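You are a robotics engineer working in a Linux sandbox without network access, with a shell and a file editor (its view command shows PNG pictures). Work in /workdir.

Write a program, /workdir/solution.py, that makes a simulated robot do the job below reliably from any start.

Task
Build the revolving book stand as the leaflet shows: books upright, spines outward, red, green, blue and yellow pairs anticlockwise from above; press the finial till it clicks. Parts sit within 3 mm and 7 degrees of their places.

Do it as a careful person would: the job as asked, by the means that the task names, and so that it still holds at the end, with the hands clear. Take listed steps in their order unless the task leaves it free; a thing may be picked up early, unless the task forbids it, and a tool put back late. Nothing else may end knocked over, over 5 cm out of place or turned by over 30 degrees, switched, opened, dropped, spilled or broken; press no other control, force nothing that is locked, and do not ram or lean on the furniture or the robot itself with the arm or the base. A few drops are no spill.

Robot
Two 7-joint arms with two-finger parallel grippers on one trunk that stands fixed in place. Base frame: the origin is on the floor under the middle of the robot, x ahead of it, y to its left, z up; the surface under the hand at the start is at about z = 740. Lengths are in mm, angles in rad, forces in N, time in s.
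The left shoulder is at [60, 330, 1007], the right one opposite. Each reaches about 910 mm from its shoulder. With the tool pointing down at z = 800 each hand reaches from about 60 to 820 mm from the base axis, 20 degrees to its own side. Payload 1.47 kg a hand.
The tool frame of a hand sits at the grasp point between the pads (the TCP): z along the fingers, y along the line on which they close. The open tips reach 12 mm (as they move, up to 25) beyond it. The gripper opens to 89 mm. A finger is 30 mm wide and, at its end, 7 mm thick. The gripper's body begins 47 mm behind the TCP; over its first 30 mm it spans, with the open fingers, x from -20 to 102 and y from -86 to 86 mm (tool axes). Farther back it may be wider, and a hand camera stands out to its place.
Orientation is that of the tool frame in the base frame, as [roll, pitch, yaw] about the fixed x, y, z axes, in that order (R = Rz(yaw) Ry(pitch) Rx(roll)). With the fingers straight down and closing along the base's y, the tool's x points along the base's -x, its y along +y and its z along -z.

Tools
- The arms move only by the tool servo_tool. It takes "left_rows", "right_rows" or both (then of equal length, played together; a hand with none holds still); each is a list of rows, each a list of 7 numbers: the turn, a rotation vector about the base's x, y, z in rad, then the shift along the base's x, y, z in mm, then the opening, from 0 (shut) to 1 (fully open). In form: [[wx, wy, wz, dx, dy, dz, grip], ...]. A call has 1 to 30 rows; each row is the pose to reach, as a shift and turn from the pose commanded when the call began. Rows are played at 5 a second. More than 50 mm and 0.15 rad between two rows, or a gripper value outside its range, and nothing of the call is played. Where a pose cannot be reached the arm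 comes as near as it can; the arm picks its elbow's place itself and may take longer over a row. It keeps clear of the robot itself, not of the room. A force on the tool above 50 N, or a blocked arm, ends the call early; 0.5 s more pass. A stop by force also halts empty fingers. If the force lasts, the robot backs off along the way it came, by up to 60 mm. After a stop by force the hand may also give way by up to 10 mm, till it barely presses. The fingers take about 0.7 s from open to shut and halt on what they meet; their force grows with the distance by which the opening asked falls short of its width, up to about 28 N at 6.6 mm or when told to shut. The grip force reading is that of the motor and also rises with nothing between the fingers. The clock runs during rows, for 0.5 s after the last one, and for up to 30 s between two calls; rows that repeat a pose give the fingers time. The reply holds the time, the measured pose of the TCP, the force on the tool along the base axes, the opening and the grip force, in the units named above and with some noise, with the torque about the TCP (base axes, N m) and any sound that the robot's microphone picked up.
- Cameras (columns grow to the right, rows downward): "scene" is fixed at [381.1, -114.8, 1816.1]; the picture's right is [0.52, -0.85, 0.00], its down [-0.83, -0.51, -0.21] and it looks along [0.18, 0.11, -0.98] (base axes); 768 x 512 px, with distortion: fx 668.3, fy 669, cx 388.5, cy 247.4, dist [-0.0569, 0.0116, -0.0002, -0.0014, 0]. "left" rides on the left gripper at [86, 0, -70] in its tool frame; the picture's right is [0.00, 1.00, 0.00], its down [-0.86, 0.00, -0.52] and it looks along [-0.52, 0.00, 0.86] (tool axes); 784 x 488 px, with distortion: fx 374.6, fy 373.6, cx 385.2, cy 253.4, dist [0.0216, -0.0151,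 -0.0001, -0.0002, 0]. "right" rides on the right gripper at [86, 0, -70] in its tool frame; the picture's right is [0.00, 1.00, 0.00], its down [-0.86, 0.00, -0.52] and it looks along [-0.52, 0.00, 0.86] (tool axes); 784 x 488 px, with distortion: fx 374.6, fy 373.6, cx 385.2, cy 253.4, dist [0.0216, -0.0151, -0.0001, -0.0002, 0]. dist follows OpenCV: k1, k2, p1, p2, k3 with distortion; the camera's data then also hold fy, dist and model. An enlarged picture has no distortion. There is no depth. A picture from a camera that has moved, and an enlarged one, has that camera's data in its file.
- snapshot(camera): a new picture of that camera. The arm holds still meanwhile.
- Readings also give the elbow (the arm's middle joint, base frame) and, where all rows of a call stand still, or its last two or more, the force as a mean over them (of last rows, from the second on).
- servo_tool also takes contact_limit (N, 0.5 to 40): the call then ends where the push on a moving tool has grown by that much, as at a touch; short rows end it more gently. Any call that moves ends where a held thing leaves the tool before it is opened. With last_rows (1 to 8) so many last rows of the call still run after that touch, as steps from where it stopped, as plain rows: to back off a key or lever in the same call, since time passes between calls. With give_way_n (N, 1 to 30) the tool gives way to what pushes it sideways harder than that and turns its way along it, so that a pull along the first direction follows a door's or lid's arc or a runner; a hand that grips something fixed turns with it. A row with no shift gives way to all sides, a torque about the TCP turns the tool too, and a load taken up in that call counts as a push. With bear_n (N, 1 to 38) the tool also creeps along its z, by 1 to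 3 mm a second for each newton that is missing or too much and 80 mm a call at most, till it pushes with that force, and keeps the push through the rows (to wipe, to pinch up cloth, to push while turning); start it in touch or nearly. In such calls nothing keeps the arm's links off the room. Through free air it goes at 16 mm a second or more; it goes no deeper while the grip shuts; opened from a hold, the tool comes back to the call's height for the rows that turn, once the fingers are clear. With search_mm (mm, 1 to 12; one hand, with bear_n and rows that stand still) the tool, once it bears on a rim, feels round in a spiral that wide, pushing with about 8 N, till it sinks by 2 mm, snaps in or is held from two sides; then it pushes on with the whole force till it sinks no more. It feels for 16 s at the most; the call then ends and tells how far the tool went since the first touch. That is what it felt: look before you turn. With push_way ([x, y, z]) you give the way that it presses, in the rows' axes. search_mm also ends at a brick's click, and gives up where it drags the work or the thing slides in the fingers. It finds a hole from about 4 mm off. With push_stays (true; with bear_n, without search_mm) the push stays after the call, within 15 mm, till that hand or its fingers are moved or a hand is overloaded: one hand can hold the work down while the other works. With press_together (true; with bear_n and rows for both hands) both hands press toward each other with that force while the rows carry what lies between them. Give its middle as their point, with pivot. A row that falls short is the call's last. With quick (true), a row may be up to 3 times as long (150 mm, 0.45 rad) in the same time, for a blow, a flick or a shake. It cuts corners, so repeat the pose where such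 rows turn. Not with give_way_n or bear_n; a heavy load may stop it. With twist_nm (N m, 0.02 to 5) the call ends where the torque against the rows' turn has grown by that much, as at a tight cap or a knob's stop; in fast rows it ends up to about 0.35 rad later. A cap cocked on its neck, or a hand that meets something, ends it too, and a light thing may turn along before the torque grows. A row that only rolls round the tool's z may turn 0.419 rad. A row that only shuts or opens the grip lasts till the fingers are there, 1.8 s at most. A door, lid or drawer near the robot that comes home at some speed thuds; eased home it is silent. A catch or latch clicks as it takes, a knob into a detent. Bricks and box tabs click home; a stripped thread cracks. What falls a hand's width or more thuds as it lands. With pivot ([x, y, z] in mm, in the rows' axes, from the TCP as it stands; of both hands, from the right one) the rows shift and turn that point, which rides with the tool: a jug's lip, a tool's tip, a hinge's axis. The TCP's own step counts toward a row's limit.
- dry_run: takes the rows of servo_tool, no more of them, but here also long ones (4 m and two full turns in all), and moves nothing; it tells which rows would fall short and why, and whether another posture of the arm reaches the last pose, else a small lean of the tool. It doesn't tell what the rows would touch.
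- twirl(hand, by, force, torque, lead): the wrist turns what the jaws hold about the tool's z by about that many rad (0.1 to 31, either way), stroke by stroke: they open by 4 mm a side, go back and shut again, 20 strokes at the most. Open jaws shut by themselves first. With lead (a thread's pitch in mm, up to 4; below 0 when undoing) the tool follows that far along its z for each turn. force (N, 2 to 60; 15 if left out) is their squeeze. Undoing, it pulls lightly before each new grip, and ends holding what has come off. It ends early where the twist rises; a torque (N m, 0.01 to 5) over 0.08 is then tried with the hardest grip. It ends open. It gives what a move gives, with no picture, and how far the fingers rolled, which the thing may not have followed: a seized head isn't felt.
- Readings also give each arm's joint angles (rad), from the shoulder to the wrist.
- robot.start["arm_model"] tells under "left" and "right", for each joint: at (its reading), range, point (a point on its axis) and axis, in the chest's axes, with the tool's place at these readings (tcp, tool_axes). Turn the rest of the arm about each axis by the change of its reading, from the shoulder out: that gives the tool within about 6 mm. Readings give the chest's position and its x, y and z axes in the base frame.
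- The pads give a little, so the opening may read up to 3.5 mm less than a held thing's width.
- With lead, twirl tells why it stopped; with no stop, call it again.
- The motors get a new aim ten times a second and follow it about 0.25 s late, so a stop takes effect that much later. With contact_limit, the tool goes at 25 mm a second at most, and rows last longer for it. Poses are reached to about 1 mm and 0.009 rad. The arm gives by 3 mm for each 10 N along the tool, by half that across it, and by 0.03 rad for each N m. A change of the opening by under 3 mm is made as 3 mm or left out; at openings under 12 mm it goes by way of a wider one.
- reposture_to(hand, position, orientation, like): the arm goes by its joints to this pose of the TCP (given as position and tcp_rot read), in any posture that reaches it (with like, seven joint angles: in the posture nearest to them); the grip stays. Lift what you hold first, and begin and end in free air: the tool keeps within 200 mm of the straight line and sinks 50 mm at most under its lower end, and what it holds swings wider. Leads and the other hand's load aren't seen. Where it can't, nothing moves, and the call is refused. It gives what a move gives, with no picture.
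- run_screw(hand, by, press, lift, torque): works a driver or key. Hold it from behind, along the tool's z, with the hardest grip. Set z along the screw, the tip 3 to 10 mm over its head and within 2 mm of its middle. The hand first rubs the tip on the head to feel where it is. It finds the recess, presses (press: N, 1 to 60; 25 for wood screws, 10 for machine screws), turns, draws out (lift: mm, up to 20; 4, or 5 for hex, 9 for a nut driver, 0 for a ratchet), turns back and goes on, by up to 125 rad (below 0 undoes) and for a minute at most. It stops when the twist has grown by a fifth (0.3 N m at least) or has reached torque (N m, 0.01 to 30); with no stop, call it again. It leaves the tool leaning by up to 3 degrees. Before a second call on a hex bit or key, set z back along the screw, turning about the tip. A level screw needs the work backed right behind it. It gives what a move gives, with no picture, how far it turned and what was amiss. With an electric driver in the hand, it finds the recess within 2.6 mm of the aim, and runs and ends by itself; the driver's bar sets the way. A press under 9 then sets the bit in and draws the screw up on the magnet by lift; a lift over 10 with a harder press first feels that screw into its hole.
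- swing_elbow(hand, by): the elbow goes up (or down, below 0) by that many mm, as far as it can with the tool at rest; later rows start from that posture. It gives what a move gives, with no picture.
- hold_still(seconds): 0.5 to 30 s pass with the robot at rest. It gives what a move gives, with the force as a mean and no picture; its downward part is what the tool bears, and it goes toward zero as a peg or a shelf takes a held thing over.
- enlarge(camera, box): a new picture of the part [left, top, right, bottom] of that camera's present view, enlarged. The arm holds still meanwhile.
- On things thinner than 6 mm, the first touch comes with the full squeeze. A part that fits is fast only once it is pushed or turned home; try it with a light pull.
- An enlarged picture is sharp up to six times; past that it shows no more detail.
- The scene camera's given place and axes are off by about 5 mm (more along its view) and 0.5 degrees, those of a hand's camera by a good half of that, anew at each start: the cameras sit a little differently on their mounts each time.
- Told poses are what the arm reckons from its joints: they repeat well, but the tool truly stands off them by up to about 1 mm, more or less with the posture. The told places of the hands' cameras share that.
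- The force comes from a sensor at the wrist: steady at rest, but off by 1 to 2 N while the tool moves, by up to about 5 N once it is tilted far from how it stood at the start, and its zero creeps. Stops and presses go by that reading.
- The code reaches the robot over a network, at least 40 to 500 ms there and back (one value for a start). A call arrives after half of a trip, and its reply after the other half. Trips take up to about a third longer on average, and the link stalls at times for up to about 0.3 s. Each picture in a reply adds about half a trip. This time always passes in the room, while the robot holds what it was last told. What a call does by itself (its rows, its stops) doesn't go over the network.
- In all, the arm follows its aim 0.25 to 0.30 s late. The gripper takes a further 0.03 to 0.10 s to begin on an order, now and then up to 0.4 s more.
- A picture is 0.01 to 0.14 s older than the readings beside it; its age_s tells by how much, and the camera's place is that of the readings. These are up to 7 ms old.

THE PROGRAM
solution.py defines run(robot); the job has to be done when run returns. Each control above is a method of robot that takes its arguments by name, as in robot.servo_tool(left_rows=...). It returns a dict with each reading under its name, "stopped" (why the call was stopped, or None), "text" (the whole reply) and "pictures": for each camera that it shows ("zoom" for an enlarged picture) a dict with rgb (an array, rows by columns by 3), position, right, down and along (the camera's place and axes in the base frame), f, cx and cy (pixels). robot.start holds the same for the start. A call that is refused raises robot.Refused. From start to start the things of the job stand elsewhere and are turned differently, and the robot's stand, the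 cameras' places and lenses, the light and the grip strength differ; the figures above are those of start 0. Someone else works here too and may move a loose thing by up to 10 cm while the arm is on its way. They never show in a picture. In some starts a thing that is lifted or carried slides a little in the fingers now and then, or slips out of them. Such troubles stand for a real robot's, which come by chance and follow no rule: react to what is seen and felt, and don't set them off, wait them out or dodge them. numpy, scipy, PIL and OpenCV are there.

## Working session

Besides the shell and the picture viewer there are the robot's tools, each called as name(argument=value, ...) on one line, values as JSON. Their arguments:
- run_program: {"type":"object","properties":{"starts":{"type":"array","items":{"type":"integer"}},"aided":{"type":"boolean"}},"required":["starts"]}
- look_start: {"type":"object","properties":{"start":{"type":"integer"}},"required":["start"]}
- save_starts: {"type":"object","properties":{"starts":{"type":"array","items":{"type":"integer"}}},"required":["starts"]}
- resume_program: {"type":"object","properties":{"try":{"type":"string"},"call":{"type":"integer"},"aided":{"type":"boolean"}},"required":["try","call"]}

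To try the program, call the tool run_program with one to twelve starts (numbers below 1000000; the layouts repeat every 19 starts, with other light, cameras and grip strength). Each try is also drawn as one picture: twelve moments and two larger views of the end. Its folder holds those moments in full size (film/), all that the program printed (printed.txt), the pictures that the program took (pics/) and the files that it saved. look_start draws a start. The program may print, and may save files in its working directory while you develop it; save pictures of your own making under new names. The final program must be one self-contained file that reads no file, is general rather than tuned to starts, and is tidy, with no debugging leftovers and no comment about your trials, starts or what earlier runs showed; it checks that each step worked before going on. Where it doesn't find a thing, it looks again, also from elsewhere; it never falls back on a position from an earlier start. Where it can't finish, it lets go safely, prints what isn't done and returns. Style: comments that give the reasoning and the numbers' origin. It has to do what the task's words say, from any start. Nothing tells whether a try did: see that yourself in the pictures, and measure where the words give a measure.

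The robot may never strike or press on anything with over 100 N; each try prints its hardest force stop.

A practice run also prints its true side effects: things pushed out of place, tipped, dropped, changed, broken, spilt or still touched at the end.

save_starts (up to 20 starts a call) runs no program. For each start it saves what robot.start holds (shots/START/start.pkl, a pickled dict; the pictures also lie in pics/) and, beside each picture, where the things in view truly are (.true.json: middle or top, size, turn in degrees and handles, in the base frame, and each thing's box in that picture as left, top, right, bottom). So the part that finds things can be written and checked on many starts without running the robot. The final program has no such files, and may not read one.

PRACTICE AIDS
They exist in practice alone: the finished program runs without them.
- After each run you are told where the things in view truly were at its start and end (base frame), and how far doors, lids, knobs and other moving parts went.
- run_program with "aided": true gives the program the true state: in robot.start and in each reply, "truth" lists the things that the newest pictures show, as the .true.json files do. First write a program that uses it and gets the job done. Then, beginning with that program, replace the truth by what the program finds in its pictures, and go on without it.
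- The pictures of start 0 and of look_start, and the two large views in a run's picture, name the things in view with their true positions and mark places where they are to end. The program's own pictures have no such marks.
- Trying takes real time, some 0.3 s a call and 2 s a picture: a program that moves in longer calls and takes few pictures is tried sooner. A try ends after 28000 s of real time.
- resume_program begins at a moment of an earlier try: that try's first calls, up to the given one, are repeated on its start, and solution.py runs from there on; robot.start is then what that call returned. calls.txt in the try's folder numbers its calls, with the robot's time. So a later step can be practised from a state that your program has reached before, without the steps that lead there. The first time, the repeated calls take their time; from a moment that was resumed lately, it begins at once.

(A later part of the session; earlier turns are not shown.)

```bash
cd /workdir && cat src/16_find.py
```

```text
# ---------------------------------------------------------------------------------------------
# Finding things anywhere on the table. Colour masks are laid out as plans at the height of a
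# part's top; only what truly lies at that height coincides in pictures from several places.
# ---------------------------------------------------------------------------------------------

# Points, from a book's middle, on the three sides that show its pages.
PAGES = np.vstack([grid((-18, 0, 17), (-6, 6), (-35, 35)), grid((-25,), (-6, 6), (-28, 0, 28))])


class Plan:
    """A grid over all of the table that the arms reach; rows run along x."""

    CELL, LOW, SHAPE = 1.5, np.array([190.0, -760.0]), (506, 880)

    def __init__(self, views, screens=(), area=1):
        self.views, self.area = views, area
        self.clear = [view.clear_of(screens) for view in views]

    @classmethod
    def place(cls, cells):
        return cls.LOW + cls.CELL * np.asarray(cells)

    @classmethod
    def warp(cls, view, z):
        """The map from cells at a height to a view's pixels."""
        return view.K @ view.camera.R.T @ np.c_[[0, cls.CELL, 0], [cls.CELL, 0, 0], at_height(cls.LOW, z) - view.camera.p]

    def stack(self, colour, heights):
        """For each view: where the colour shows at all these heights, and where that is in sight."""
        least = np.array([np.min([cv2.warpPerspective(np.dstack([view.mask(colour), clear]), self.warp(view, z),
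                                                      self.SHAPE[::-1], flags=cv2.INTER_LINEAR | cv2.WARP_INVERSE_MAP)
                                  for z in heights], axis=0) for view, clear in zip(self.views, self.clear)])
        return least[..., 0] * least[..., 1], least[..., 1]

    def layer(self, colour, *heights):
        """The share of the views that show the colour; what only one view covers counts less."""
        shown, seen = self.stack(colour, heights)
        return shown.sum(0) / np.maximum(seen.sum(0), 1.7)

    def match(self, terms, radius, yaws=(0.0,)):
        """The best score and yaw in each cell. A term is a layer and a function of x and y in the
        part's frame that tells where the layer should be set and where it should not."""
        half = int(radius / self.CELL)
        x, y = np.mgrid[-half:half + 1, -half:half + 1] * self.CELL
        best, best_yaw = np.full(self.SHAPE, -9.0, np.float32), np.zeros(self.SHAPE)
        for yaw in yaws:
            score, (c, s) = 0, (np.cos(yaw), np.sin(yaw))
            for layer, pattern in terms:
                inside, outside = pattern(c * x + s * y, c * y - s * x)
                kernel = (inside / inside.sum() - outside / outside.sum()) / len(terms)
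                score = score + cv2.filter2D(layer, -1, kernel.astype(np.float32), borderType=cv2.BORDER_CONSTANT)
            best_yaw[score > best] = yaw
            best = np.maximum(best, score)
        return best, best_yaw

    def peaks(self, matches, least, apart, most):
        """The best scores with their poses; `matches` holds a match for each height of rest."""
        levels = list(matches)
        scores = np.array([matches[z][0] for z in levels]) * self.area
        rows, columns = np.indices(self.SHAPE)
        found = []
        while len(found) < most and scores.max() > least:
            level, i, j = np.unravel_index(scores.argmax(), scores.shape)
            place, yaw = at_height(self.place((i, j)), levels[level]), matches[levels[level]][1][i, j]
            found.append((float(scores.max()), upright(place, yaw)))
            scores[:, np.hypot(rows - i, columns - j) < apart / self.CELL] = -9
        return found


def disc(radius, gap, rim):
    return lambda x, y: (np.hypot(x, y) < radius, abs(np.hypot(x, y) - radius - gap - rim / 2) < rim / 2)


def oblong(half_x, half_y, gap, rim):
    def pattern(x, y):
        out = np.maximum(abs(x) - half_x, abs(y) - half_y)
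        return out < 0, (out > gap) & (out < gap + rim)
    return pattern


def corner_holes(x, y):
    return disc(4, 2, 3)(abs(x) - HOLE_AT, abs(y) - HOLE_AT)


def slots(x, y):
    four = [oblong(25, 2.5, 2, 4)(a - SLOT_AT[0], b - SLOT_AT[1]) for a, b in ((x, y), (y, -x), (-x, -y), (-y, x))]
    return np.any(four, axis=0)


def find_foot(plan):
    return plan.peaks({TABLE: plan.match([(plan.layer("wood", TABLE + 10), disc(68, 4, 9))], 84)}, 0.45, 80, 2)


def find_deck(plan, thickness, levels, marks):
    matches = {}
    for z in levels:
        dark = plan.layer("dark", z + thickness)
        terms = [(plan.layer("wood", z + thickness), oblong(74, 74, 3, 6))] + [(dark, mark) for mark in marks]
        matches[z] = plan.match(terms, 118, np.radians(np.arange(-45, 45, 2.5)))
    return plan.peaks(matches, 0.3, 100, 3)


def find_lower_deck(plan):
    return find_deck(plan, PLATE, [TRAY - 3, DECK_SEAT], [corner_holes, slots])


def find_top_deck(plan):
    return find_deck(plan, TOP_PLATE, [TRAY - 3, POST_TIPS], [corner_holes])


def find_ring(plan):
    return plan.peaks({z: plan.match([(plan.layer("brass", z + RING_HEIGHT), disc(17, 3, 4))], 26)
                       for z in (TABLE, TRAY, TABLE + FOOT_HEIGHT)}, 0.35, 25, 4)


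def find_finial(plan):
    return plan.peaks({z: plan.match([(plan.layer("brass", z + 11), disc(11, 9, 5))], 27)
                       for z in (TABLE, TRAY)}, 0.25, 25, 8)


def find_partitions(plan):
    layer = plan.layer("pale", *(TRAY + np.array([15, 40, 65, 87])))
    return plan.peaks({TRAY: plan.match([(layer, oblong(25, 2.3, 3, 6))], 38, np.radians(np.arange(0, 180, 4)))},
                      0.35, 30, 6)


def find_posts(plan):
    layer = plan.layer("wood", *(TRAY + np.array([16, 35, 55, 75, 90])))
    return plan.peaks({TRAY + 2: plan.match([(layer, disc(5, 5, 6))], 18)}, 0.4, 25, 6)


def find_books(plan):
    return plan.peaks({z: plan.match([(plan.layer("white", z + 69), oblong(22, 9.5, 1.5, 4))], 34,
                                     np.radians(np.arange(0, 180, 5))) for z in (TABLE, TRAY)}, 0.4, 24, 12)


def votes_map(view, colour, known, rivals, area):
    """1 where a picture shows a colour that no known thing accounts for, -1 where it does not, and
    0 where that tells nothing, as a known thing or one of the `rivals` colours may be in front."""
    on_table = cv2.warpPerspective(area, Plan.warp(view, TABLE), view.size)
    unclaimed = view.clear_of([thing for thing in known if {colour, "any"} & set(thing.colours)])
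    absent = 1 - np.max([view.mask(name) for name in {colour, *rivals}], axis=0)
    votes = view.mask(colour) * unclaimed * on_table - absent * view.clear_of(known)
    return np.pad(cv2.GaussianBlur(votes, (0, 0), 2)[1:-1, 1:-1], 1)


def patches(thing):
    """A thing's colours, each with points about its middle that show it, the ways these face, and
    how much it says to see that colour. Pages in shade are as grey as the tray."""
    shape = thing.shape
    if shape is not BOOK:
        points = 0.9 * (shape.cloud[Fit.DICE.permutation(len(shape.cloud))[:50]] - shape.middle)
        return [(shape.colour, points, 0 * points, 1)]
    bound = np.vstack([grid((-21, -7, 7, 21), (-12, 12), (-31, -10, 10, 31)), grid((25,), (-8, 8), (-31, 0, 31))])
    return [(colour, points, np.trunc(points / (25, 12, 35)), worth)
            for colour, points, worth in ((thing.cover, bound, 1), ("grey", PAGES, 0.4))]


def find_fallen(thing, views, known, rivals, area):
    """Poses of a thing that may lie anyhow: it has to fill, and stay inside, its colour's patch in
    every view. Random poses are tried where the patches meet, and the best are bred on."""
    parts, dice = patches(thing), Fit.DICE
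    maps = [[worth * votes_map(view, colour, known, rivals, area) for colour, _, _, worth in parts]
            for view in views]
    halo = grid(*[(-1, 0, 1)] * 3)[::2] * (thing.shape.size / 2 + 12)

    def votes(view, layer, points):
        u, v = np.clip(view.project(points.reshape(-1, 3)) + 0.5, 0, np.subtract(view.size, 1)).astype(int).T
        return layer[v, u].reshape(points.shape[:-1])

    def rate(middles, turns):
        total = count = spill = 0
        for view, layers in zip(views, maps):
            eyes = np.einsum("ni,nij->nj", view.camera.p - middles, turns)
            for layer, (_, points, normals, _) in zip(layers, parts):
                facing = eyes @ normals.T >= 40 * abs(normals).sum(1)
                total += (votes(view, layer, middles[:, None] + points @ turns.transpose(0, 2, 1)) * facing).sum(1)
                count += facing.sum(1)
            spill += np.maximum(votes(view, layers[0], middles[:, None] + halo @ turns.transpose(0, 2, 1)), 0).mean(1)
        sunk = np.maximum(TABLE - middles[:, 2] - (turns[:, 2] @ parts[0][1].T).min(1), 0)
        return total / count - 0.5 * spill / len(views) - 0.02 * sunk

    cells = Plan.place(4 * np.argwhere(area[::4, ::4]))
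    space = np.vstack([np.c_[cells, np.full(len(cells), TABLE + z)] for z in (4, 12, 22, 34, 47, 65, 90, 125)])
    cast = np.array([[votes(view, layer, space) for layer in layers] for view, layers in zip(views, maps)], float)
    promise = np.maximum(cast.max(1).sum(0) - 0.7, 0) ** 3 * (cast[:, 0].max(0) > 0.5)
    if not promise.any():
        return []
    count = 6000
    squarely = Rotation.create_group("O").as_matrix()[dice.integers(24, size=count)]
    turns = turn(dice.normal(size=(count, 3)) * dice.random((count, 1)) ** 2) @ turn(
        UP * dice.uniform(0, 2 * PI, (count, 1))) @ squarely
    middles = dice.choice(space, count, p=promise / promise.sum())
    scores, found = rate(middles, turns), []
    for _ in range(30):
        middle, R = middles[scores.argmax()], turns[scores.argmax()]
        # Later picks are steered toward other places.
        scores[scores.argmax()] = -9
        scores -= 0.02 * (np.linalg.norm(middles - middle, axis=1) < 40)
        for size in (1, 1, 0.7, 0.5, 0.35, 0.25, 0.15, 0.1):
            steps = np.vstack([np.zeros(6), dice.normal(size=(100, 6))]) * size
            brood = middle + 7 * steps[:, :3], turn(0.25 * steps[:, 3:]) @ R
            rated = rate(*brood)
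            middle, R = (trials[rated.argmax()] for trials in brood)
        found.append((rated.max(), Pose(middle - R @ thing.shape.middle, R)))
    kept = []
    for score, pose in sorted(found, key=lambda pair: -pair[0]):
        middle = pose(thing.shape.middle)
        if score > 0.1 and sum(norm(other(thing.shape.middle) - middle) < 100 for _, other in kept) < 10:
            # Colour leaves the lean open by some 20 degrees, and most things end flat on a face.
            flat = nudged(pose, np.r_[0, 0, 0, thing.at(pose).slant], thing.shape.middle)
            kept += [(0.4 + 0.5 * score, pose), (0.4 + 0.5 * score, flat)]
    return kept[:24]


def shown_on(thing, name, points, views, screens):
    """The mean of a mask over those of a thing's own points that are in sight; NaN if few are."""
    shown = np.concatenate([view.shows(name, thing.pose(points), [thing, *screens]) for view in views])
    return shown.mean() if len(shown) > 5 else np.nan


def cover_of(book, views, screens):
    """A cover's face takes on the tint of its neighbours, so its edges count as much."""
    faces = grid(np.linspace(-20, 20, 9), (-11.7, 11.7), (20, 35, 45, 55, 62))
    edges = np.vstack([grid(np.linspace(-20, 20, 9), (-11.2, 11.2), (0, 70)),
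                       grid((-25.1,), (-11.2, 11.2), np.linspace(5, 65, 9))])
    share, cover = max((np.nansum([shown_on(book, name, points, views, screens) for points in (faces, edges)])
                        + 0.35 * (name == book.cover), name) for name in PAIRS)
    return cover if share > 0.3 else None


def spine_evidence(book, views, screens):
    """Above zero if the +x end is the spine: that end is bound in the covers' colour, while the
    other shows the pages. Both are sampled equally far from the pages' middle at x = -1.1."""
    end = np.vstack([grid((23.6, 24.4, 25.2), np.linspace(-6, 6, 7), (69.7 if book.pose.R[2, 2] > 0 else 0.3,)),
                     grid((26.3,), np.linspace(-6, 6, 5), (5, 31, 39, 65))])
    spine, fore = (shown_on(book, book.cover, end * (side, 1, 1) - (1.1, 0, 0), views, screens) for side in (1, -1))
    return np.nan_to_num(spine, nan=0.4) - np.nan_to_num(fore, nan=0.4)


def label_is_low(book, views, screens):
    """The label is 0.8 to 1.3 lighter than the spine, on the scale of the "paper" map."""
    low, middle, high = (shown_on(book, "paper", grid((25.2,), np.linspace(-6, 6, 5), z + np.linspace(-4, 4, 4)),
                                  views, screens) for z in (18, 35, 52))
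    return low > middle + 0.35 and low > high + 0.35


def lying_finial(middle, yaw):
    """The finial on its side; `middle` is on the surface."""
    return upright(middle, yaw) @ Pose([-14, 0, 12.4], turn([0, PI / 2 + FINIAL_DROOP, 0]))


def leaflet_foot(x, y):
    out = np.maximum(-x, abs(y) - 211)
    return (out < 0) & (x < 50), (out > 3) & (out < 20) & (x < 50)


class Table:
    """What stays put: the top's extent, and the leaflet's board and the two trays, each of which
    leaves an oblong gap of its own size in the felt."""

    def __init__(self, views):
        plan = Plan(views)
        felt = plan.stack("felt", [TABLE])[0].max(0)
        self.felt = np.uint8(cv2.medianBlur(felt, 5) > 0.5)
        wide = cv2.erode(np.uint8(plan.layer("felt", TABLE) > 0.5), np.ones((15, 15), np.uint8))
        hull = cv2.convexHull(cv2.findNonZero(cv2.dilate(wide, np.ones((21, 21), np.uint8))))
        self.area = cv2.fillConvexPoly(np.zeros(Plan.SHAPE, np.float32), hull, 1)
        self.fixtures, gaps = [], self.area * (1 - felt)
        for shape in (LEAFLET, *TRAYS):
            pattern, lean = (leaflet_foot, LEAFLET_LEAN) if shape is LEAFLET else (oblong(*shape.size[:2] / 2, 2, 8), 0)
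            match = plan.match([(gaps, pattern)], 242, np.radians(np.arange(-21, 22, 1.5)))
            for _, pose in plan.peaks({TABLE: match}, 0.5, 100, 1):
                self.fixtures.append(Thing(shape, pose @ Pose(R=turn([0, lean, 0]))))
                cells = (self.fixtures[-1].cloud[:, :2] - Plan.LOW) / Plan.CELL
                cv2.fillConvexPoly(gaps, cv2.convexHull(np.int32(cells[:, ::-1])), 0)
        self.boards = [fixture for fixture in self.fixtures if fixture.shape is LEAFLET]
        self.racked = [Thing(shape, fixture.pose @ seat) for fixture in self.fixtures
                       for shape, seat in RACKED.get(fixture.shape, [])]

    def spots(self, foot=None):
        """Places 6 mm apart, and how far each is from anything but bare felt, were the foot taken away."""
        places = Plan.place(np.dstack(np.indices(Plan.SHAPE)))
        felt = self.felt | (np.linalg.norm(places - foot.pose.p[:2], axis=2) < 75) if foot else self.felt
        bare = cv2.distanceTransform(np.pad(felt[1:-1, 1:-1], 1), cv2.DIST_L2, 5)[::4, ::4].ravel() * Plan.CELL
        return np.c_[places[::4, ::4].reshape(-1, 2), np.full(len(bare), TABLE)], bare
```

```bash
cd /workdir && cat dev/lg.sh dev/st.sh; W=200 dev/st.sh 023_start75 "green book 2" 'STEP|PICK|RESTOCK|PRINT' | cut -c1-260 | head -60; ls runs/023_start75 | head -30
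```

```text
#!/bin/bash
# lg.sh RUN [from call] [to call] [egrep pattern]
awk -v a=${2:-0} -v b=${3:-99999} '$1>=a&&$1<=b' /workdir/runs/$1/log.txt | grep -E -- "${4:-.}" | sed 's/  */ /g; s/\[ /[/g; s/ \]/]/g; s/the force on the tool changed by as much.*/TOUCH/; s/(.contact_limit., /CL/' | cut -c1-${W:-200}
#!/bin/bash
# st.sh RUN "step name" [regex]
awk -v s="STEP $2" 'index($0,s){f=1;next} /STEP/{f=0} f' /workdir/runs/$1/log.txt | grep -E -- "${3:-.}" | sed 's/  */ /g; s/\[ /[/g; s/ \]/]/g; s/.*\bZZZ//; s/{.stopped.: .stopped in row \([0-9]*\).*the force on the tool changed by as much.*/TOUCH r\1/; s/(.contact_limit., /CL/; s/, /,/g' | cut -c1-${W:-170}
565 1034 PRINT green book 2,attempt 1: the book is not where it was seen
573 1047 RESTOCK missing [] 3 green book [538. -430. 760.] -111 up [0.01 1. 0.01]; yellow book [463. -296. 748.] -179; blue book [555. -238. 748.] 178; yellow book [646. -406. 740.] -100; blue book [4
579 1077 PICK green book [539.4 -429.35 760.] yaw 57.18 lean [-7.26 82.74] up [-0. -1. 0.] bottom 748.00 grasp [536.03 -402.88 779.89] yaw -82.74 lean [3.15 -25.56] w 50.00 room 11.08 cost 5.99 set 1.
601 1122 PRINT green book 2,attempt 2: the right arm fell short of its aim
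631 1188 RESTOCK missing [] 3 green book [540. -429. 760.] -41 up [0. -1. 0.]; yellow book [463. -296. 748.] -179; blue book [555. -238. 748.] 178; yellow book [646. -406. 740.] -100; blue book [466. 
633 1192 PRINT green book 2,attempt 3: the book is not where it was seen
641 1205 RESTOCK missing [('book','green')] 3 yellow book [463. -296. 747.] -179; blue book [555. -238. 748.] 178; yellow book [646. -406. 740.] -100; blue book [466. -481. 740.] 29; finial [375. 388.
653 1241 RESTOCK missing [('book','green')] 3 yellow book [463. -296. 748.] -179; blue book [556. -238. 748.] 178; yellow book [645. -406. 739.] -100; blue book [466. -482. 739.] 29; finial [375. 388.
668 1292 RESTOCK missing [('book','green')] 3 yellow book [463. -296. 748.] -179; blue book [556. -238. 748.] 178; yellow book [645. -406. 739.] -100; blue book [466. -482. 739.] 29; finial [375. 387.
670 1309 PRINT green book 2,attempt 4: no green book is in sight
678 1324 RESTOCK missing [('book','green')] 3 yellow book [463. -296. 748.] -179; blue book [556. -238. 748.] 178; yellow book [645. -406. 739.] -100; blue book [466. -481. 740.] 29; finial [375. 387.
691 1356 RESTOCK missing [('book','green')] 3 yellow book [463. -296. 748.] -179; blue book [555. -238. 748.] 177; yellow book [646. -405. 739.] -100; blue book [465. -481. 739.] 29; finial [375. 387.
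706 1392 RESTOCK missing [('book','green')] 3 yellow book [463. -296. 748.] -179; blue book [555. -238. 748.] 177; yellow book [646. -405. 739.] -100; blue book [465. -481. 739.] 29; finial [374. 387.
708 1420 PRINT green book 2,attempt 5: no green book is in sight
716 1436 RESTOCK missing [('book','green')] 3 yellow book [463. -296. 748.] -179; blue book [555. -238. 748.] 177; yellow book [646. -405. 739.] -100; blue book [466. -481. 740.] 29; finial [374. 387.
729 1467 RESTOCK missing [] 3 green book [542. -133. 781.] 91; yellow book [463. -296. 747.] -179; blue book [555. -238. 748.] 178; yellow book [645. -406. 739.] -100; blue book [465. -481. 739.] 29; 
732 1490 PRINT green book 2,attempt 6: the book is not where it was seen
740 1505 RESTOCK missing [('book','green')] 3 yellow book [463. -296. 747.] -179; blue book [555. -238. 748.] 178; yellow book [645. -406. 739.] -100; blue book [465. -481. 739.] 29; finial [374. 387.
753 1537 RESTOCK missing [('book','green')] 3 yellow book [463. -296. 748.] -179; blue book [556. -238. 747.] 178; yellow book [645. -406. 739.] -101; blue book [466. -481. 740.] 29; finial [374. 387.
770 1580 RESTOCK missing [('book','green')] 3 finial [374. 386. 753.] -59 up [-0.99 0. -0.11]; yellow book [463. -296. 748.] -179; blue book [556. -238. 747.] 178; yellow book [645. -406. 739.] -101; 
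772 1615 PRINT green book 2,attempt 7: no green book is in sight
781 1632 RESTOCK missing [('book','green')] 3 finial [374. 386. 753.] -59 up [-0.99 0. -0.11]; yellow book [463. -296. 748.] -179; blue book [554. -238. 748.] 178; yellow book [645. -406. 739.] -101; 
793 1665 RESTOCK missing [('book','green')] 3 finial [374. 386. 753.] -59 up [-0.99 0. -0.11]; yellow book [463. -296. 748.] -179; blue book [555. -238. 748.] 178; yellow book [645. -406. 740.] -100; 
808 1708 RESTOCK missing [] 3 green book [528. -338. 783.] 42 up [0.02 1. 0.03]; finial [375. 387. 751.] -62 up [-0.99 0. -0.11]; yellow book [463. -296. 748.] -179; blue book [555. -238. 748.] 178; y
813 1747 PRINT green book 2,attempt 8: the book is not where it was seen
824 1764 RESTOCK missing [('book','green')] 3 finial [375. 387. 751.] -62 up [-0.99 0. -0.11]; yellow book [463. -296. 748.] -179; blue book [555. -238. 748.] 178; yellow book [645. -406. 740.] -100; 
836 1795 RESTOCK missing [('book','green')] 3 finial [375. 387. 751.] -62 up [-0.99 0. -0.11]; yellow book [463. -296. 748.] -179; blue book [555. -238. 748.] 178; yellow book [645. -406. 739.] -100; 
851 1837 RESTOCK missing [('book','green')] 3 finial [375. 387. 753.] -60 up [-0.99 0. -0.11]; yellow book [463. -296. 748.] -179; blue book [555. -238. 748.] 178; yellow book [645. -406. 739.] -100; 
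853 1851 PRINT green book 2,attempt 9: no green book is in sight
861 1866 RESTOCK missing [('book','green')] 3 finial [375. 387. 753.] -60 up [-0.99 0. -0.11]; yellow book [463. -296. 748.] -179; blue book [555. -238. 748.] 178; yellow book [645. -406. 739.] -100; 
873 1894 RESTOCK missing [('book','green')] 3 finial [375. 387. 753.] -60 up [-0.99 0. -0.11]; yellow book [463. -296. 748.] -179; blue book [555. -238. 748.] 178; yellow book [645. -406. 739.] -100; 
890 1936 RESTOCK missing [('book','green')] 3 finial [374. 387. 753.] -59 up [-0.99 0. -0.13]; yellow book [463. -296. 748.] -179; blue book [555. -238. 748.] 178; yellow book [645. -406. 739.] -100; 
892 1957 PRINT green book 2,attempt 10: no green book is in sight
900 1973 RESTOCK missing [('book','green')] 3 finial [374. 387. 753.] -59 up [-0.99 0. -0.13]; yellow book [463. -296. 748.] -179; blue book [555. -238. 748.] 178; yellow book [645. -406. 739.] -100; 
909 1997 RESTOCK missing [('book','green')] 3 finial [374. 387. 753.] -59 up [-0.99 0. -0.13]; yellow book [463. -296. 748.] -179; blue book [555. -238. 748.] 178; yellow book [645. -406. 739.] -100; 
922 2031 RESTOCK missing [('book','green')] 3 finial [375. 387. 752.] -62 up [-0.99 -0. -0.13]; yellow book [463. -296. 748.] -179; blue book [555. -238. 748.] 178; yellow book [645. -406. 739.] -100;
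924 2054 PRINT green book 2,attempt 11: no green book is in sight
932 2069 RESTOCK missing [] 3 green book [540. -429. 761.] -171 up [0. 1. 0.02]; finial [375. 387. 752.] -62 up [-0.99 -0. -0.13]; yellow book [463. -296. 748.] -179; blue book [555. -238. 748.] 178; 
935 2094 PRINT green book 2,attempt 12: the book is not where it was seen
935 2094 PRINT Not done: green book 2,blue book 1,blue book 2,yellow book 1,yellow book 2,checking yellow book 2,checking yellow book 1,checking blue book 2,checking blue book 1,checking green book 2,
calls.txt
ck_0.pkl
ck_103.pkl
ck_176.pkl
ck_200.pkl
ck_231.pkl
ck_262.pkl
ck_289.pkl
ck_316.pkl
ck_344.pkl
ck_370.pkl
ck_401.pkl
ck_428.pkl
ck_464.pkl
ck_501.pkl
ck_55.pkl
ck_562.pkl
ck_78.pkl
dump.pkl
film
film.png
log.txt
pics
printed.txt
solution.py
```

```bash
cd /workdir && W=230 dev/lg.sh 023_start75 555 636 | grep -v 'fit#' | cut -c1-230 | head -120
```

```text
555 1015 . r ser 4 [0. 1.2 0.1] -> [518.4, -169.8, 947.5] F [0.5, 0.2, 0.3] o 11.90 j357 [-0.28 0.18 1.74] 
556 1015 SEE_BOOK [22.26 0.46 -0.15] yaw -0.01 lean [0.11 0.08]
557 1017 . r ser 3 [0.9 -26. -49.9] -> [519.4, -196.2, 897.5] F [0.5, 0.0, 0.3] o 11.90 j357 [-0.29 0.22 1.64] 
558 1021 . r ser 17 [0. 0. -80.6] CL5) -> [519.8, -195.6, 817.2] F [0.6, 0.1, 0.2] o 11.90 j357 [-0.33 0.36 1.52] 
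559 1023 . r ser 9 [-1.3 25.8 0.1] CL6) -> [518.7, -169.9, 817.3] F [0.5, -0.1, 0.1] o 11.90 j357 [-0.31 0.35 1.58] 
560 1025 . r ser 2 [0.2 -8. -0.] -> [517.8, -177.9, 817.3] F [0.7, 0.1, 0.1] o 11.90 j357 [-0.32 0.35 1.56] 
561 1026 . r ser 4 [0. 0. 130.6] -> [518.0, -178.0, 948.0] F [0.6, 0.1, 0.0] o 11.90 j357 [-0.35 0.18 1.72] 
562 1026 SEE_BOOK [-0.3 1.27 -0.12] yaw -0.16 lean [0.25 0.14]
562 1026 STEP green book 2
563 1032 . r ser 20 [-22.1 -199. -1.6] -> [496.5, -377.0, 946.0] F [0.2, -0.1, 0.4] o 58.50 j357 [-0.47 -0.06 -1.21] 
564 1034 . r ser 5 [-4.4 -39.8 -0.4] -> [492.4, -416.7, 946.0] F [0.6, 0.1, 0.3] o 58.50 j357 [-0.54 -0.05 -1.85] 
565 1034 PRINT green book 2, attempt 1: the book is not where it was seen
566 1036 . r ser 2 [-8.6 39.3 14.] -> [483.7, -377.5, 960.0] F [0.5, -0.3, 0.3] o 88.40 j357 [-0.48 -0.08 -1.85] 
568 1040 . r ser 12 [47.6 -28.4 0.] -> [531.7, -406.7, 959.5] F [0.1, -0.1, 0.7] o 88.40 j357 [-0.46 0.02 -0.45] 
570 1044 . r ser 12 [-26.9 -48.7 0.1] -> [503.8, -454.9, 960.0] F [0.2, 0.0, 0.2] o 88.40 j357 [-0.49 -0.01 1.01] 
572 1047 . r ser 12 [-49.4 24.9 -0.] -> [454.8, -430.2, 959.9] F [0.4, -0.1, 0.2] o 88.40 j357 [-0.34 -0.08 2.62] 
573 1047 RESTOCK missing [] 3 green book [538. -430. 760.] -111 up [0.01 1. 0.01]; yellow book [463. -296. 748.] -179; blue book [555. -238. 748.] 178; yellow book [646. -406. 740.] -100; blue book [466. -481. 740.] 29; finial [37
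574 1067 . r ser 11 [34.3 29. -14.] -> [489.3, -400.8, 946.6] F [0.0, 0.4, 0.4] o 58.50 j357 [-0.38 -0.04 1.31] 
576 1074 . r ser 20 [40.2 -4.9 -0.1] -> [529.4, -405.5, 945.9] F [0.4, -0.4, 0.4] o 58.50 j357 [-0.39 0.02 -1.46] 
577 1075 . r ser 4 [6. -0.8 0.] -> [535.6, -406.1, 945.7] F [0.4, 0.3, 0.5] o 58.50 j357 [-0.37 0.03 -1.88] 
578 1077 . r ser 4 [-0.1 -0. -124.1] -> [535.0, -406.3, 821.9] F [0.3, 0.1, 0.3] o 58.50 j357 [-0.44 0.18 -1.99] 
579 1077 PICK green book [539.4 -429.35 760.] yaw 57.18 lean [-7.26 82.74] up [-0. -1. 0.] bottom 748.00 grasp [536.03 -402.88 779.89] yaw -82.74 lean [3.15 -25.56] w 50.00 room 11.08 cost 5.99 set 1.12
580 1080 . r ser 4 [0. 0. 124.2] -> [534.8, -406.1, 946.1] F [0.4, 0.0, 0.3] o 58.50 j357 [-0.46 0.03 -1.88] 
581 1082 . r ser 5 [0.9 3.6 4.] -> [536.3, -402.7, 950.0] F [-0.1, -0.3, 1.0] o 58.50 j357 [-0.38 -0.52 -1.39] 
582 1083 . r swi 1 [0 0 0] -> [536.3, -402.8, 950.0] F [-0.3, -0.3, 0.8] o 58.50 j357 [-0.38 -0.52 -1.39] 
583 1087 . r ser 20 [-0. -0. -98.3] CL5) -> [536.3, -403.0, 851.5] F [0.0, -0.3, 1.1] o 58.50 j357 [-0.38 -0.55 -1.29] 
584 1090 . r ser 9 [-0.1 -0.1 -44.3] CL5) -> [536.0, -402.8, 807.3] F [-0.1, -0.2, 1.1] o 58.50 j357 [-0.43 -0.55 -1.25] 
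585 1092 . r ser 6 [0. 0. -27.6] CL5) -> [536.2, -403.1, 779.8] F [-0.1, -0.3, 1.0] o 58.50 j357 [-0.43 -0.56 -1.22] 
586 1094 . r ser 1 [0. 0. 0.] -> [536.0, -403.1, 779.9] F [0.2, 0.0, 1.3] o 50.00 j357 [-0.43 -0.56 -1.22] 
588 1096 . r ser 2 [0. 0. 4.] -> [535.7, -403.3, 783.8] F [-0.5, -0.4, 0.6] o 50.00 j357 [-0.43 -0.56 -1.22] 
589 1097 . r ser 2 [0. 0. 8.] -> [535.4, -403.5, 791.6] F [-0.2, -0.1, 0.6] o 50.00 j357 [-0.43 -0.56 -1.23] 
590 1098 . r ser 3 [0. 0. 16.] -> [536.1, -402.8, 807.5] F [-0.3, -0.4, 0.6] o 50.00 j357 [-0.43 -0.55 -1.25] 
591 1101 . r ser 5 [0. 0. 145.2] -> [535.9, -402.5, 953.4] F [-0.3, -0.3, 0.7] o 50.00 j357 [-0.39 -0.52 -1.4] 
592 1102 . r swi 1 [0 0 0] -> [535.8, -402.8, 953.0] F [-0.5, -0.2, 0.6] o 50.00 j357 [-0.39 -0.52 -1.4] 
593 1108 . r ser 20 [-195.8 -114.2 -5.3] -> [339.9, -517.5, 947.9] F [-1.2, -1.0, 0.0] o 50.00 j357 [0.44 2.53 -2.21] 
594 1108 . r ser 1 [0. -0. -0.] -> [340.3, -517.2, 948.3] F [-1.2, -0.6, 0.0] o 50.00 j357 [0.44 2.53 -2.21] 
595 1110 . r swi 1 [0 0 0] -> [340.7, -517.1, 947.8] F [-1.2, -0.7, -0.3] o 50.00 j357 [0.14 2.77 -2.69] 
596 1115 . r ser 20 [0. -0. -98.2] CL6) -> [340.3, -517.0, 850.1] F [-1.3, -1.0, -0.1] o 50.00 j357 [0.46 2.98 -2.83] 
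597 1118 . r ser 12 [0. -0. -58.9] CL6) -> [339.8, -517.3, 800.0] F [-1.1, -0.5, -0.2] o 50.00 j357 [0.46 3. -3.07] 
598 1119 . r ser 2 [0. -0. -2.] -> [339.8, -517.2, 800.1] F [-1.3, -0.8, -0.1] o 50.00 j357 [0.46 3. -3.07] 
599 1120 . r swi 1 [0 0 0] -> [339.8, -517.2, 800.0] F [-0.9, -0.7, -0.1] o 50.00 j357 [0.46 3. -3.07] 
600 1121 . r ser 2 [0.3 0. -11.4] CL8) -> [339.8, -517.2, 800.0] F [-1.1, -0.6, 0.0] o 50.00 j357 [0.46 3. -3.07] 
601 1122 . r swi 1 [0 0 0] -> [339.8, -517.2, 800.0] F [-1.0, -0.9, -0.1] o 50.00 j357 [0.46 3. -3.07] 
601 1122 PRINT green book 2, attempt 2: the right arm fell short of its aim
602 1124 . r ser 5 [0. 0. 147.7] -> [340.4, -517.3, 948.3] F [-1.3, -0.6, -0.5] o 50.00 j357 [0.29 2.66 -2.46] 
603 1126 . r ser 9 [-30.5 20.4 63.4] -> [309.8, -496.9, 1011.1] F [0.2, 0.4, -0.2] o 50.00 j357 [-1.18 2.81 -2.8] 
604 1128 . r swi 1 [0 0 0] -> [309.7, -497.1, 1011.1] F [0.1, 0.4, -0.2] o 50.00 j357 [-1.15 2.88 -2.88] 
605 1128 REFUSED reposture_to it found no way there; nothing moved
606 1129 . r ser 2 [-0. 0. 0.] -> [309.6, -497.0, 1011.1] F [0.2, 0.6, -0.3] o 50.00 j357 [-1.15 2.88 -2.88] 
607 1130 . r swi 1 [0 0 0] -> [309.6, -497.1, 1011.1] F [0.4, 0.1, -0.5] o 50.00 j357 [-1.03 2.98 -3.] 
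608 1135 . r ser 20 [151.9 62.6 -38.9] -> [461.4, -434.4, 972.7] F [-0.2, 0.0, -0.3] o 50.00 j357 [-1.59 2.7 0.25] 
609 1138 . r ser 11 [75.9 31.3 -19.4] -> [537.7, -402.8, 952.2] F [-0.4, -0.5, 0.5] o 50.00 j357 [-2.36 2.24 2.02] 
610 1143 . r ser 20 [-0. -0. -99.3] CL6) -> [537.2, -402.6, 852.9] F [-0.3, 0.0, 0.4] o 50.00 j357 [-2.43 2.13 2.21] 
611 1146 . r ser 10 [-0. -0. -49.6] CL6) -> [537.5, -403.0, 803.6] F [-0.3, -0.2, 0.5] o 50.00 j357 [-2.4 2.01 2.32] 
612 1147 . r ser 2 [-0. -0. -2.] -> [537.7, -402.7, 801.3] F [-0.4, -0.5, 0.6] o 50.00 j357 [-2.4 2.01 2.33] 
612 1147 SETTLE [0.52 0.55 0.16] yaw -0.01 lean [-0.1 0.03]
613 1149 . r ser 7 [0. 0. -9.] CL3) -> [537.8, -402.9, 792.7] F [-0.2, 0.0, 0.3] o 50.00 j357 [-2.41 2. 2.34] 
614 1150 . r ser 2 [0. 0. -8.9] CL6) -> [537.5, -402.8, 784.1] F [-0.2, -0.5, 0.3] o 50.00 j357 [-2.42 1.98 2.36] 
615 1152 . r ser 6 [0. 0. -8.3] CL3) -> [537.8, -403.0, 779.8] F [-0.1, -0.3, 1.5] o 50.00 j357 [-2.42 1.98 2.36] {'stopped': "stopped in row 5 (right hand): TOUCH
615 1152 LOWER green book None [539.95 -429.39 759.9] 760.00
616 1153 . r ser 1 [0. 0. 0.] -> [537.8, -403.0, 779.8] F [-0.6, -0.3, 1.4] o 59.20 j357 [-2.42 1.98 2.36] 
617 1155 . r ser 4 [0. 0. 30.] -> [537.5, -403.0, 810.2] F [-0.5, -0.4, 1.0] o 59.20 j357 [-2.37 2.01 2.32] 
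618 1157 . r ser 5 [0. 0. 140.2] -> [537.0, -402.8, 950.3] F [-0.3, -0.4, 0.9] o 59.20 j357 [-2.25 2.17 2.07] 
619 1159 . r ser 5 [-180.8 27.6 56.9] -> [356.7, -375.5, 1006.8] F [0.1, 0.5, 0.3] o 59.20 j357 [-1.14 2.89 1.61] 
620 1161 . r swi 1 [0 0 0] -> [357.1, -375.3, 1006.8] F [0.0, 0.3, 0.4] o 59.20 j357 [-0.99 2.99 1.48] 
621 1166 . r rep 1 [0 0 0] -> [356.5, -375.3, 1007.1] F [0.6, 0.6, 0.4] o 59.20 j357 [-0.03 -0.01 -1.83] 
622 1171 . r ser 20 [-31.1 -74.5 -26.1] -> [326.1, -449.8, 981.0] F [0.3, 0.3, 0.1] o 88.70 j357 [0.34 0.23 0.46] 
623 1175 . r ser 17 [-24.9 -59.6 -20.9] -> [300.8, -509.7, 959.8] F [0.5, 0.5, 0.6] o 88.70 j357 [0.69 0.49 2.24] 
624 1177 . r swi 1 [0 0 0] -> [300.3, -509.1, 959.4] F [0.0, 0.3, 0.5] o 88.70 j357 [0.2 0.13 2.58] 
626 1180 . r ser 12 [29.8 -46.6 0.] -> [330.5, -555.9, 960.0] F [0.3, 0.3, 0.5] o 88.70 j357 [-0.08 -0.03 1.14] 
628 1184 . r ser 13 [48. 28.2 0.] -> [378.0, -527.7, 960.2] F [0.4, 0.4, 0.6] o 88.70 j357 [-0.22 -0.08 -0.23] 
630 1188 . r ser 12 [-26.4 48.7 -0.] -> [351.9, -479.1, 959.5] F [0.1, 0.3, 0.4] o 88.70 j357 [-0.38 -0.21 -1.55] 
631 1188 RESTOCK missing [] 3 green book [540. -429. 760.] -41 up [0. -1. 0.]; yellow book [463. -296. 748.] -179; blue book [555. -238. 748.] 178; yellow book [646. -406. 740.] -100; blue book [466. -481. 740.] 29; finial [375. 3
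632 1192 . r ser 5 [141.1 61.8 -13.9] -> [493.3, -417.3, 946.5] F [0.3, 0.1, 0.7] o 58.80 j357 [-0.37 -0.03 -1.87] 
633 1192 PRINT green book 2, attempt 3: the book is not where it was seen
634 1194 . r ser 2 [-6.6 39.6 13.9] -> [486.4, -378.1, 960.2] F [0.5, -0.1, 0.4] o 88.70 j357 [-0.31 -0.04 -1.82] 
636 1198 . r ser 12 [46.1 -30.8 -0.] -> [532.9, -408.8, 960.1] F [0.1, 0.2, 0.2] o 88.70 j357 [-0.31 0.02 -0.4] 
```

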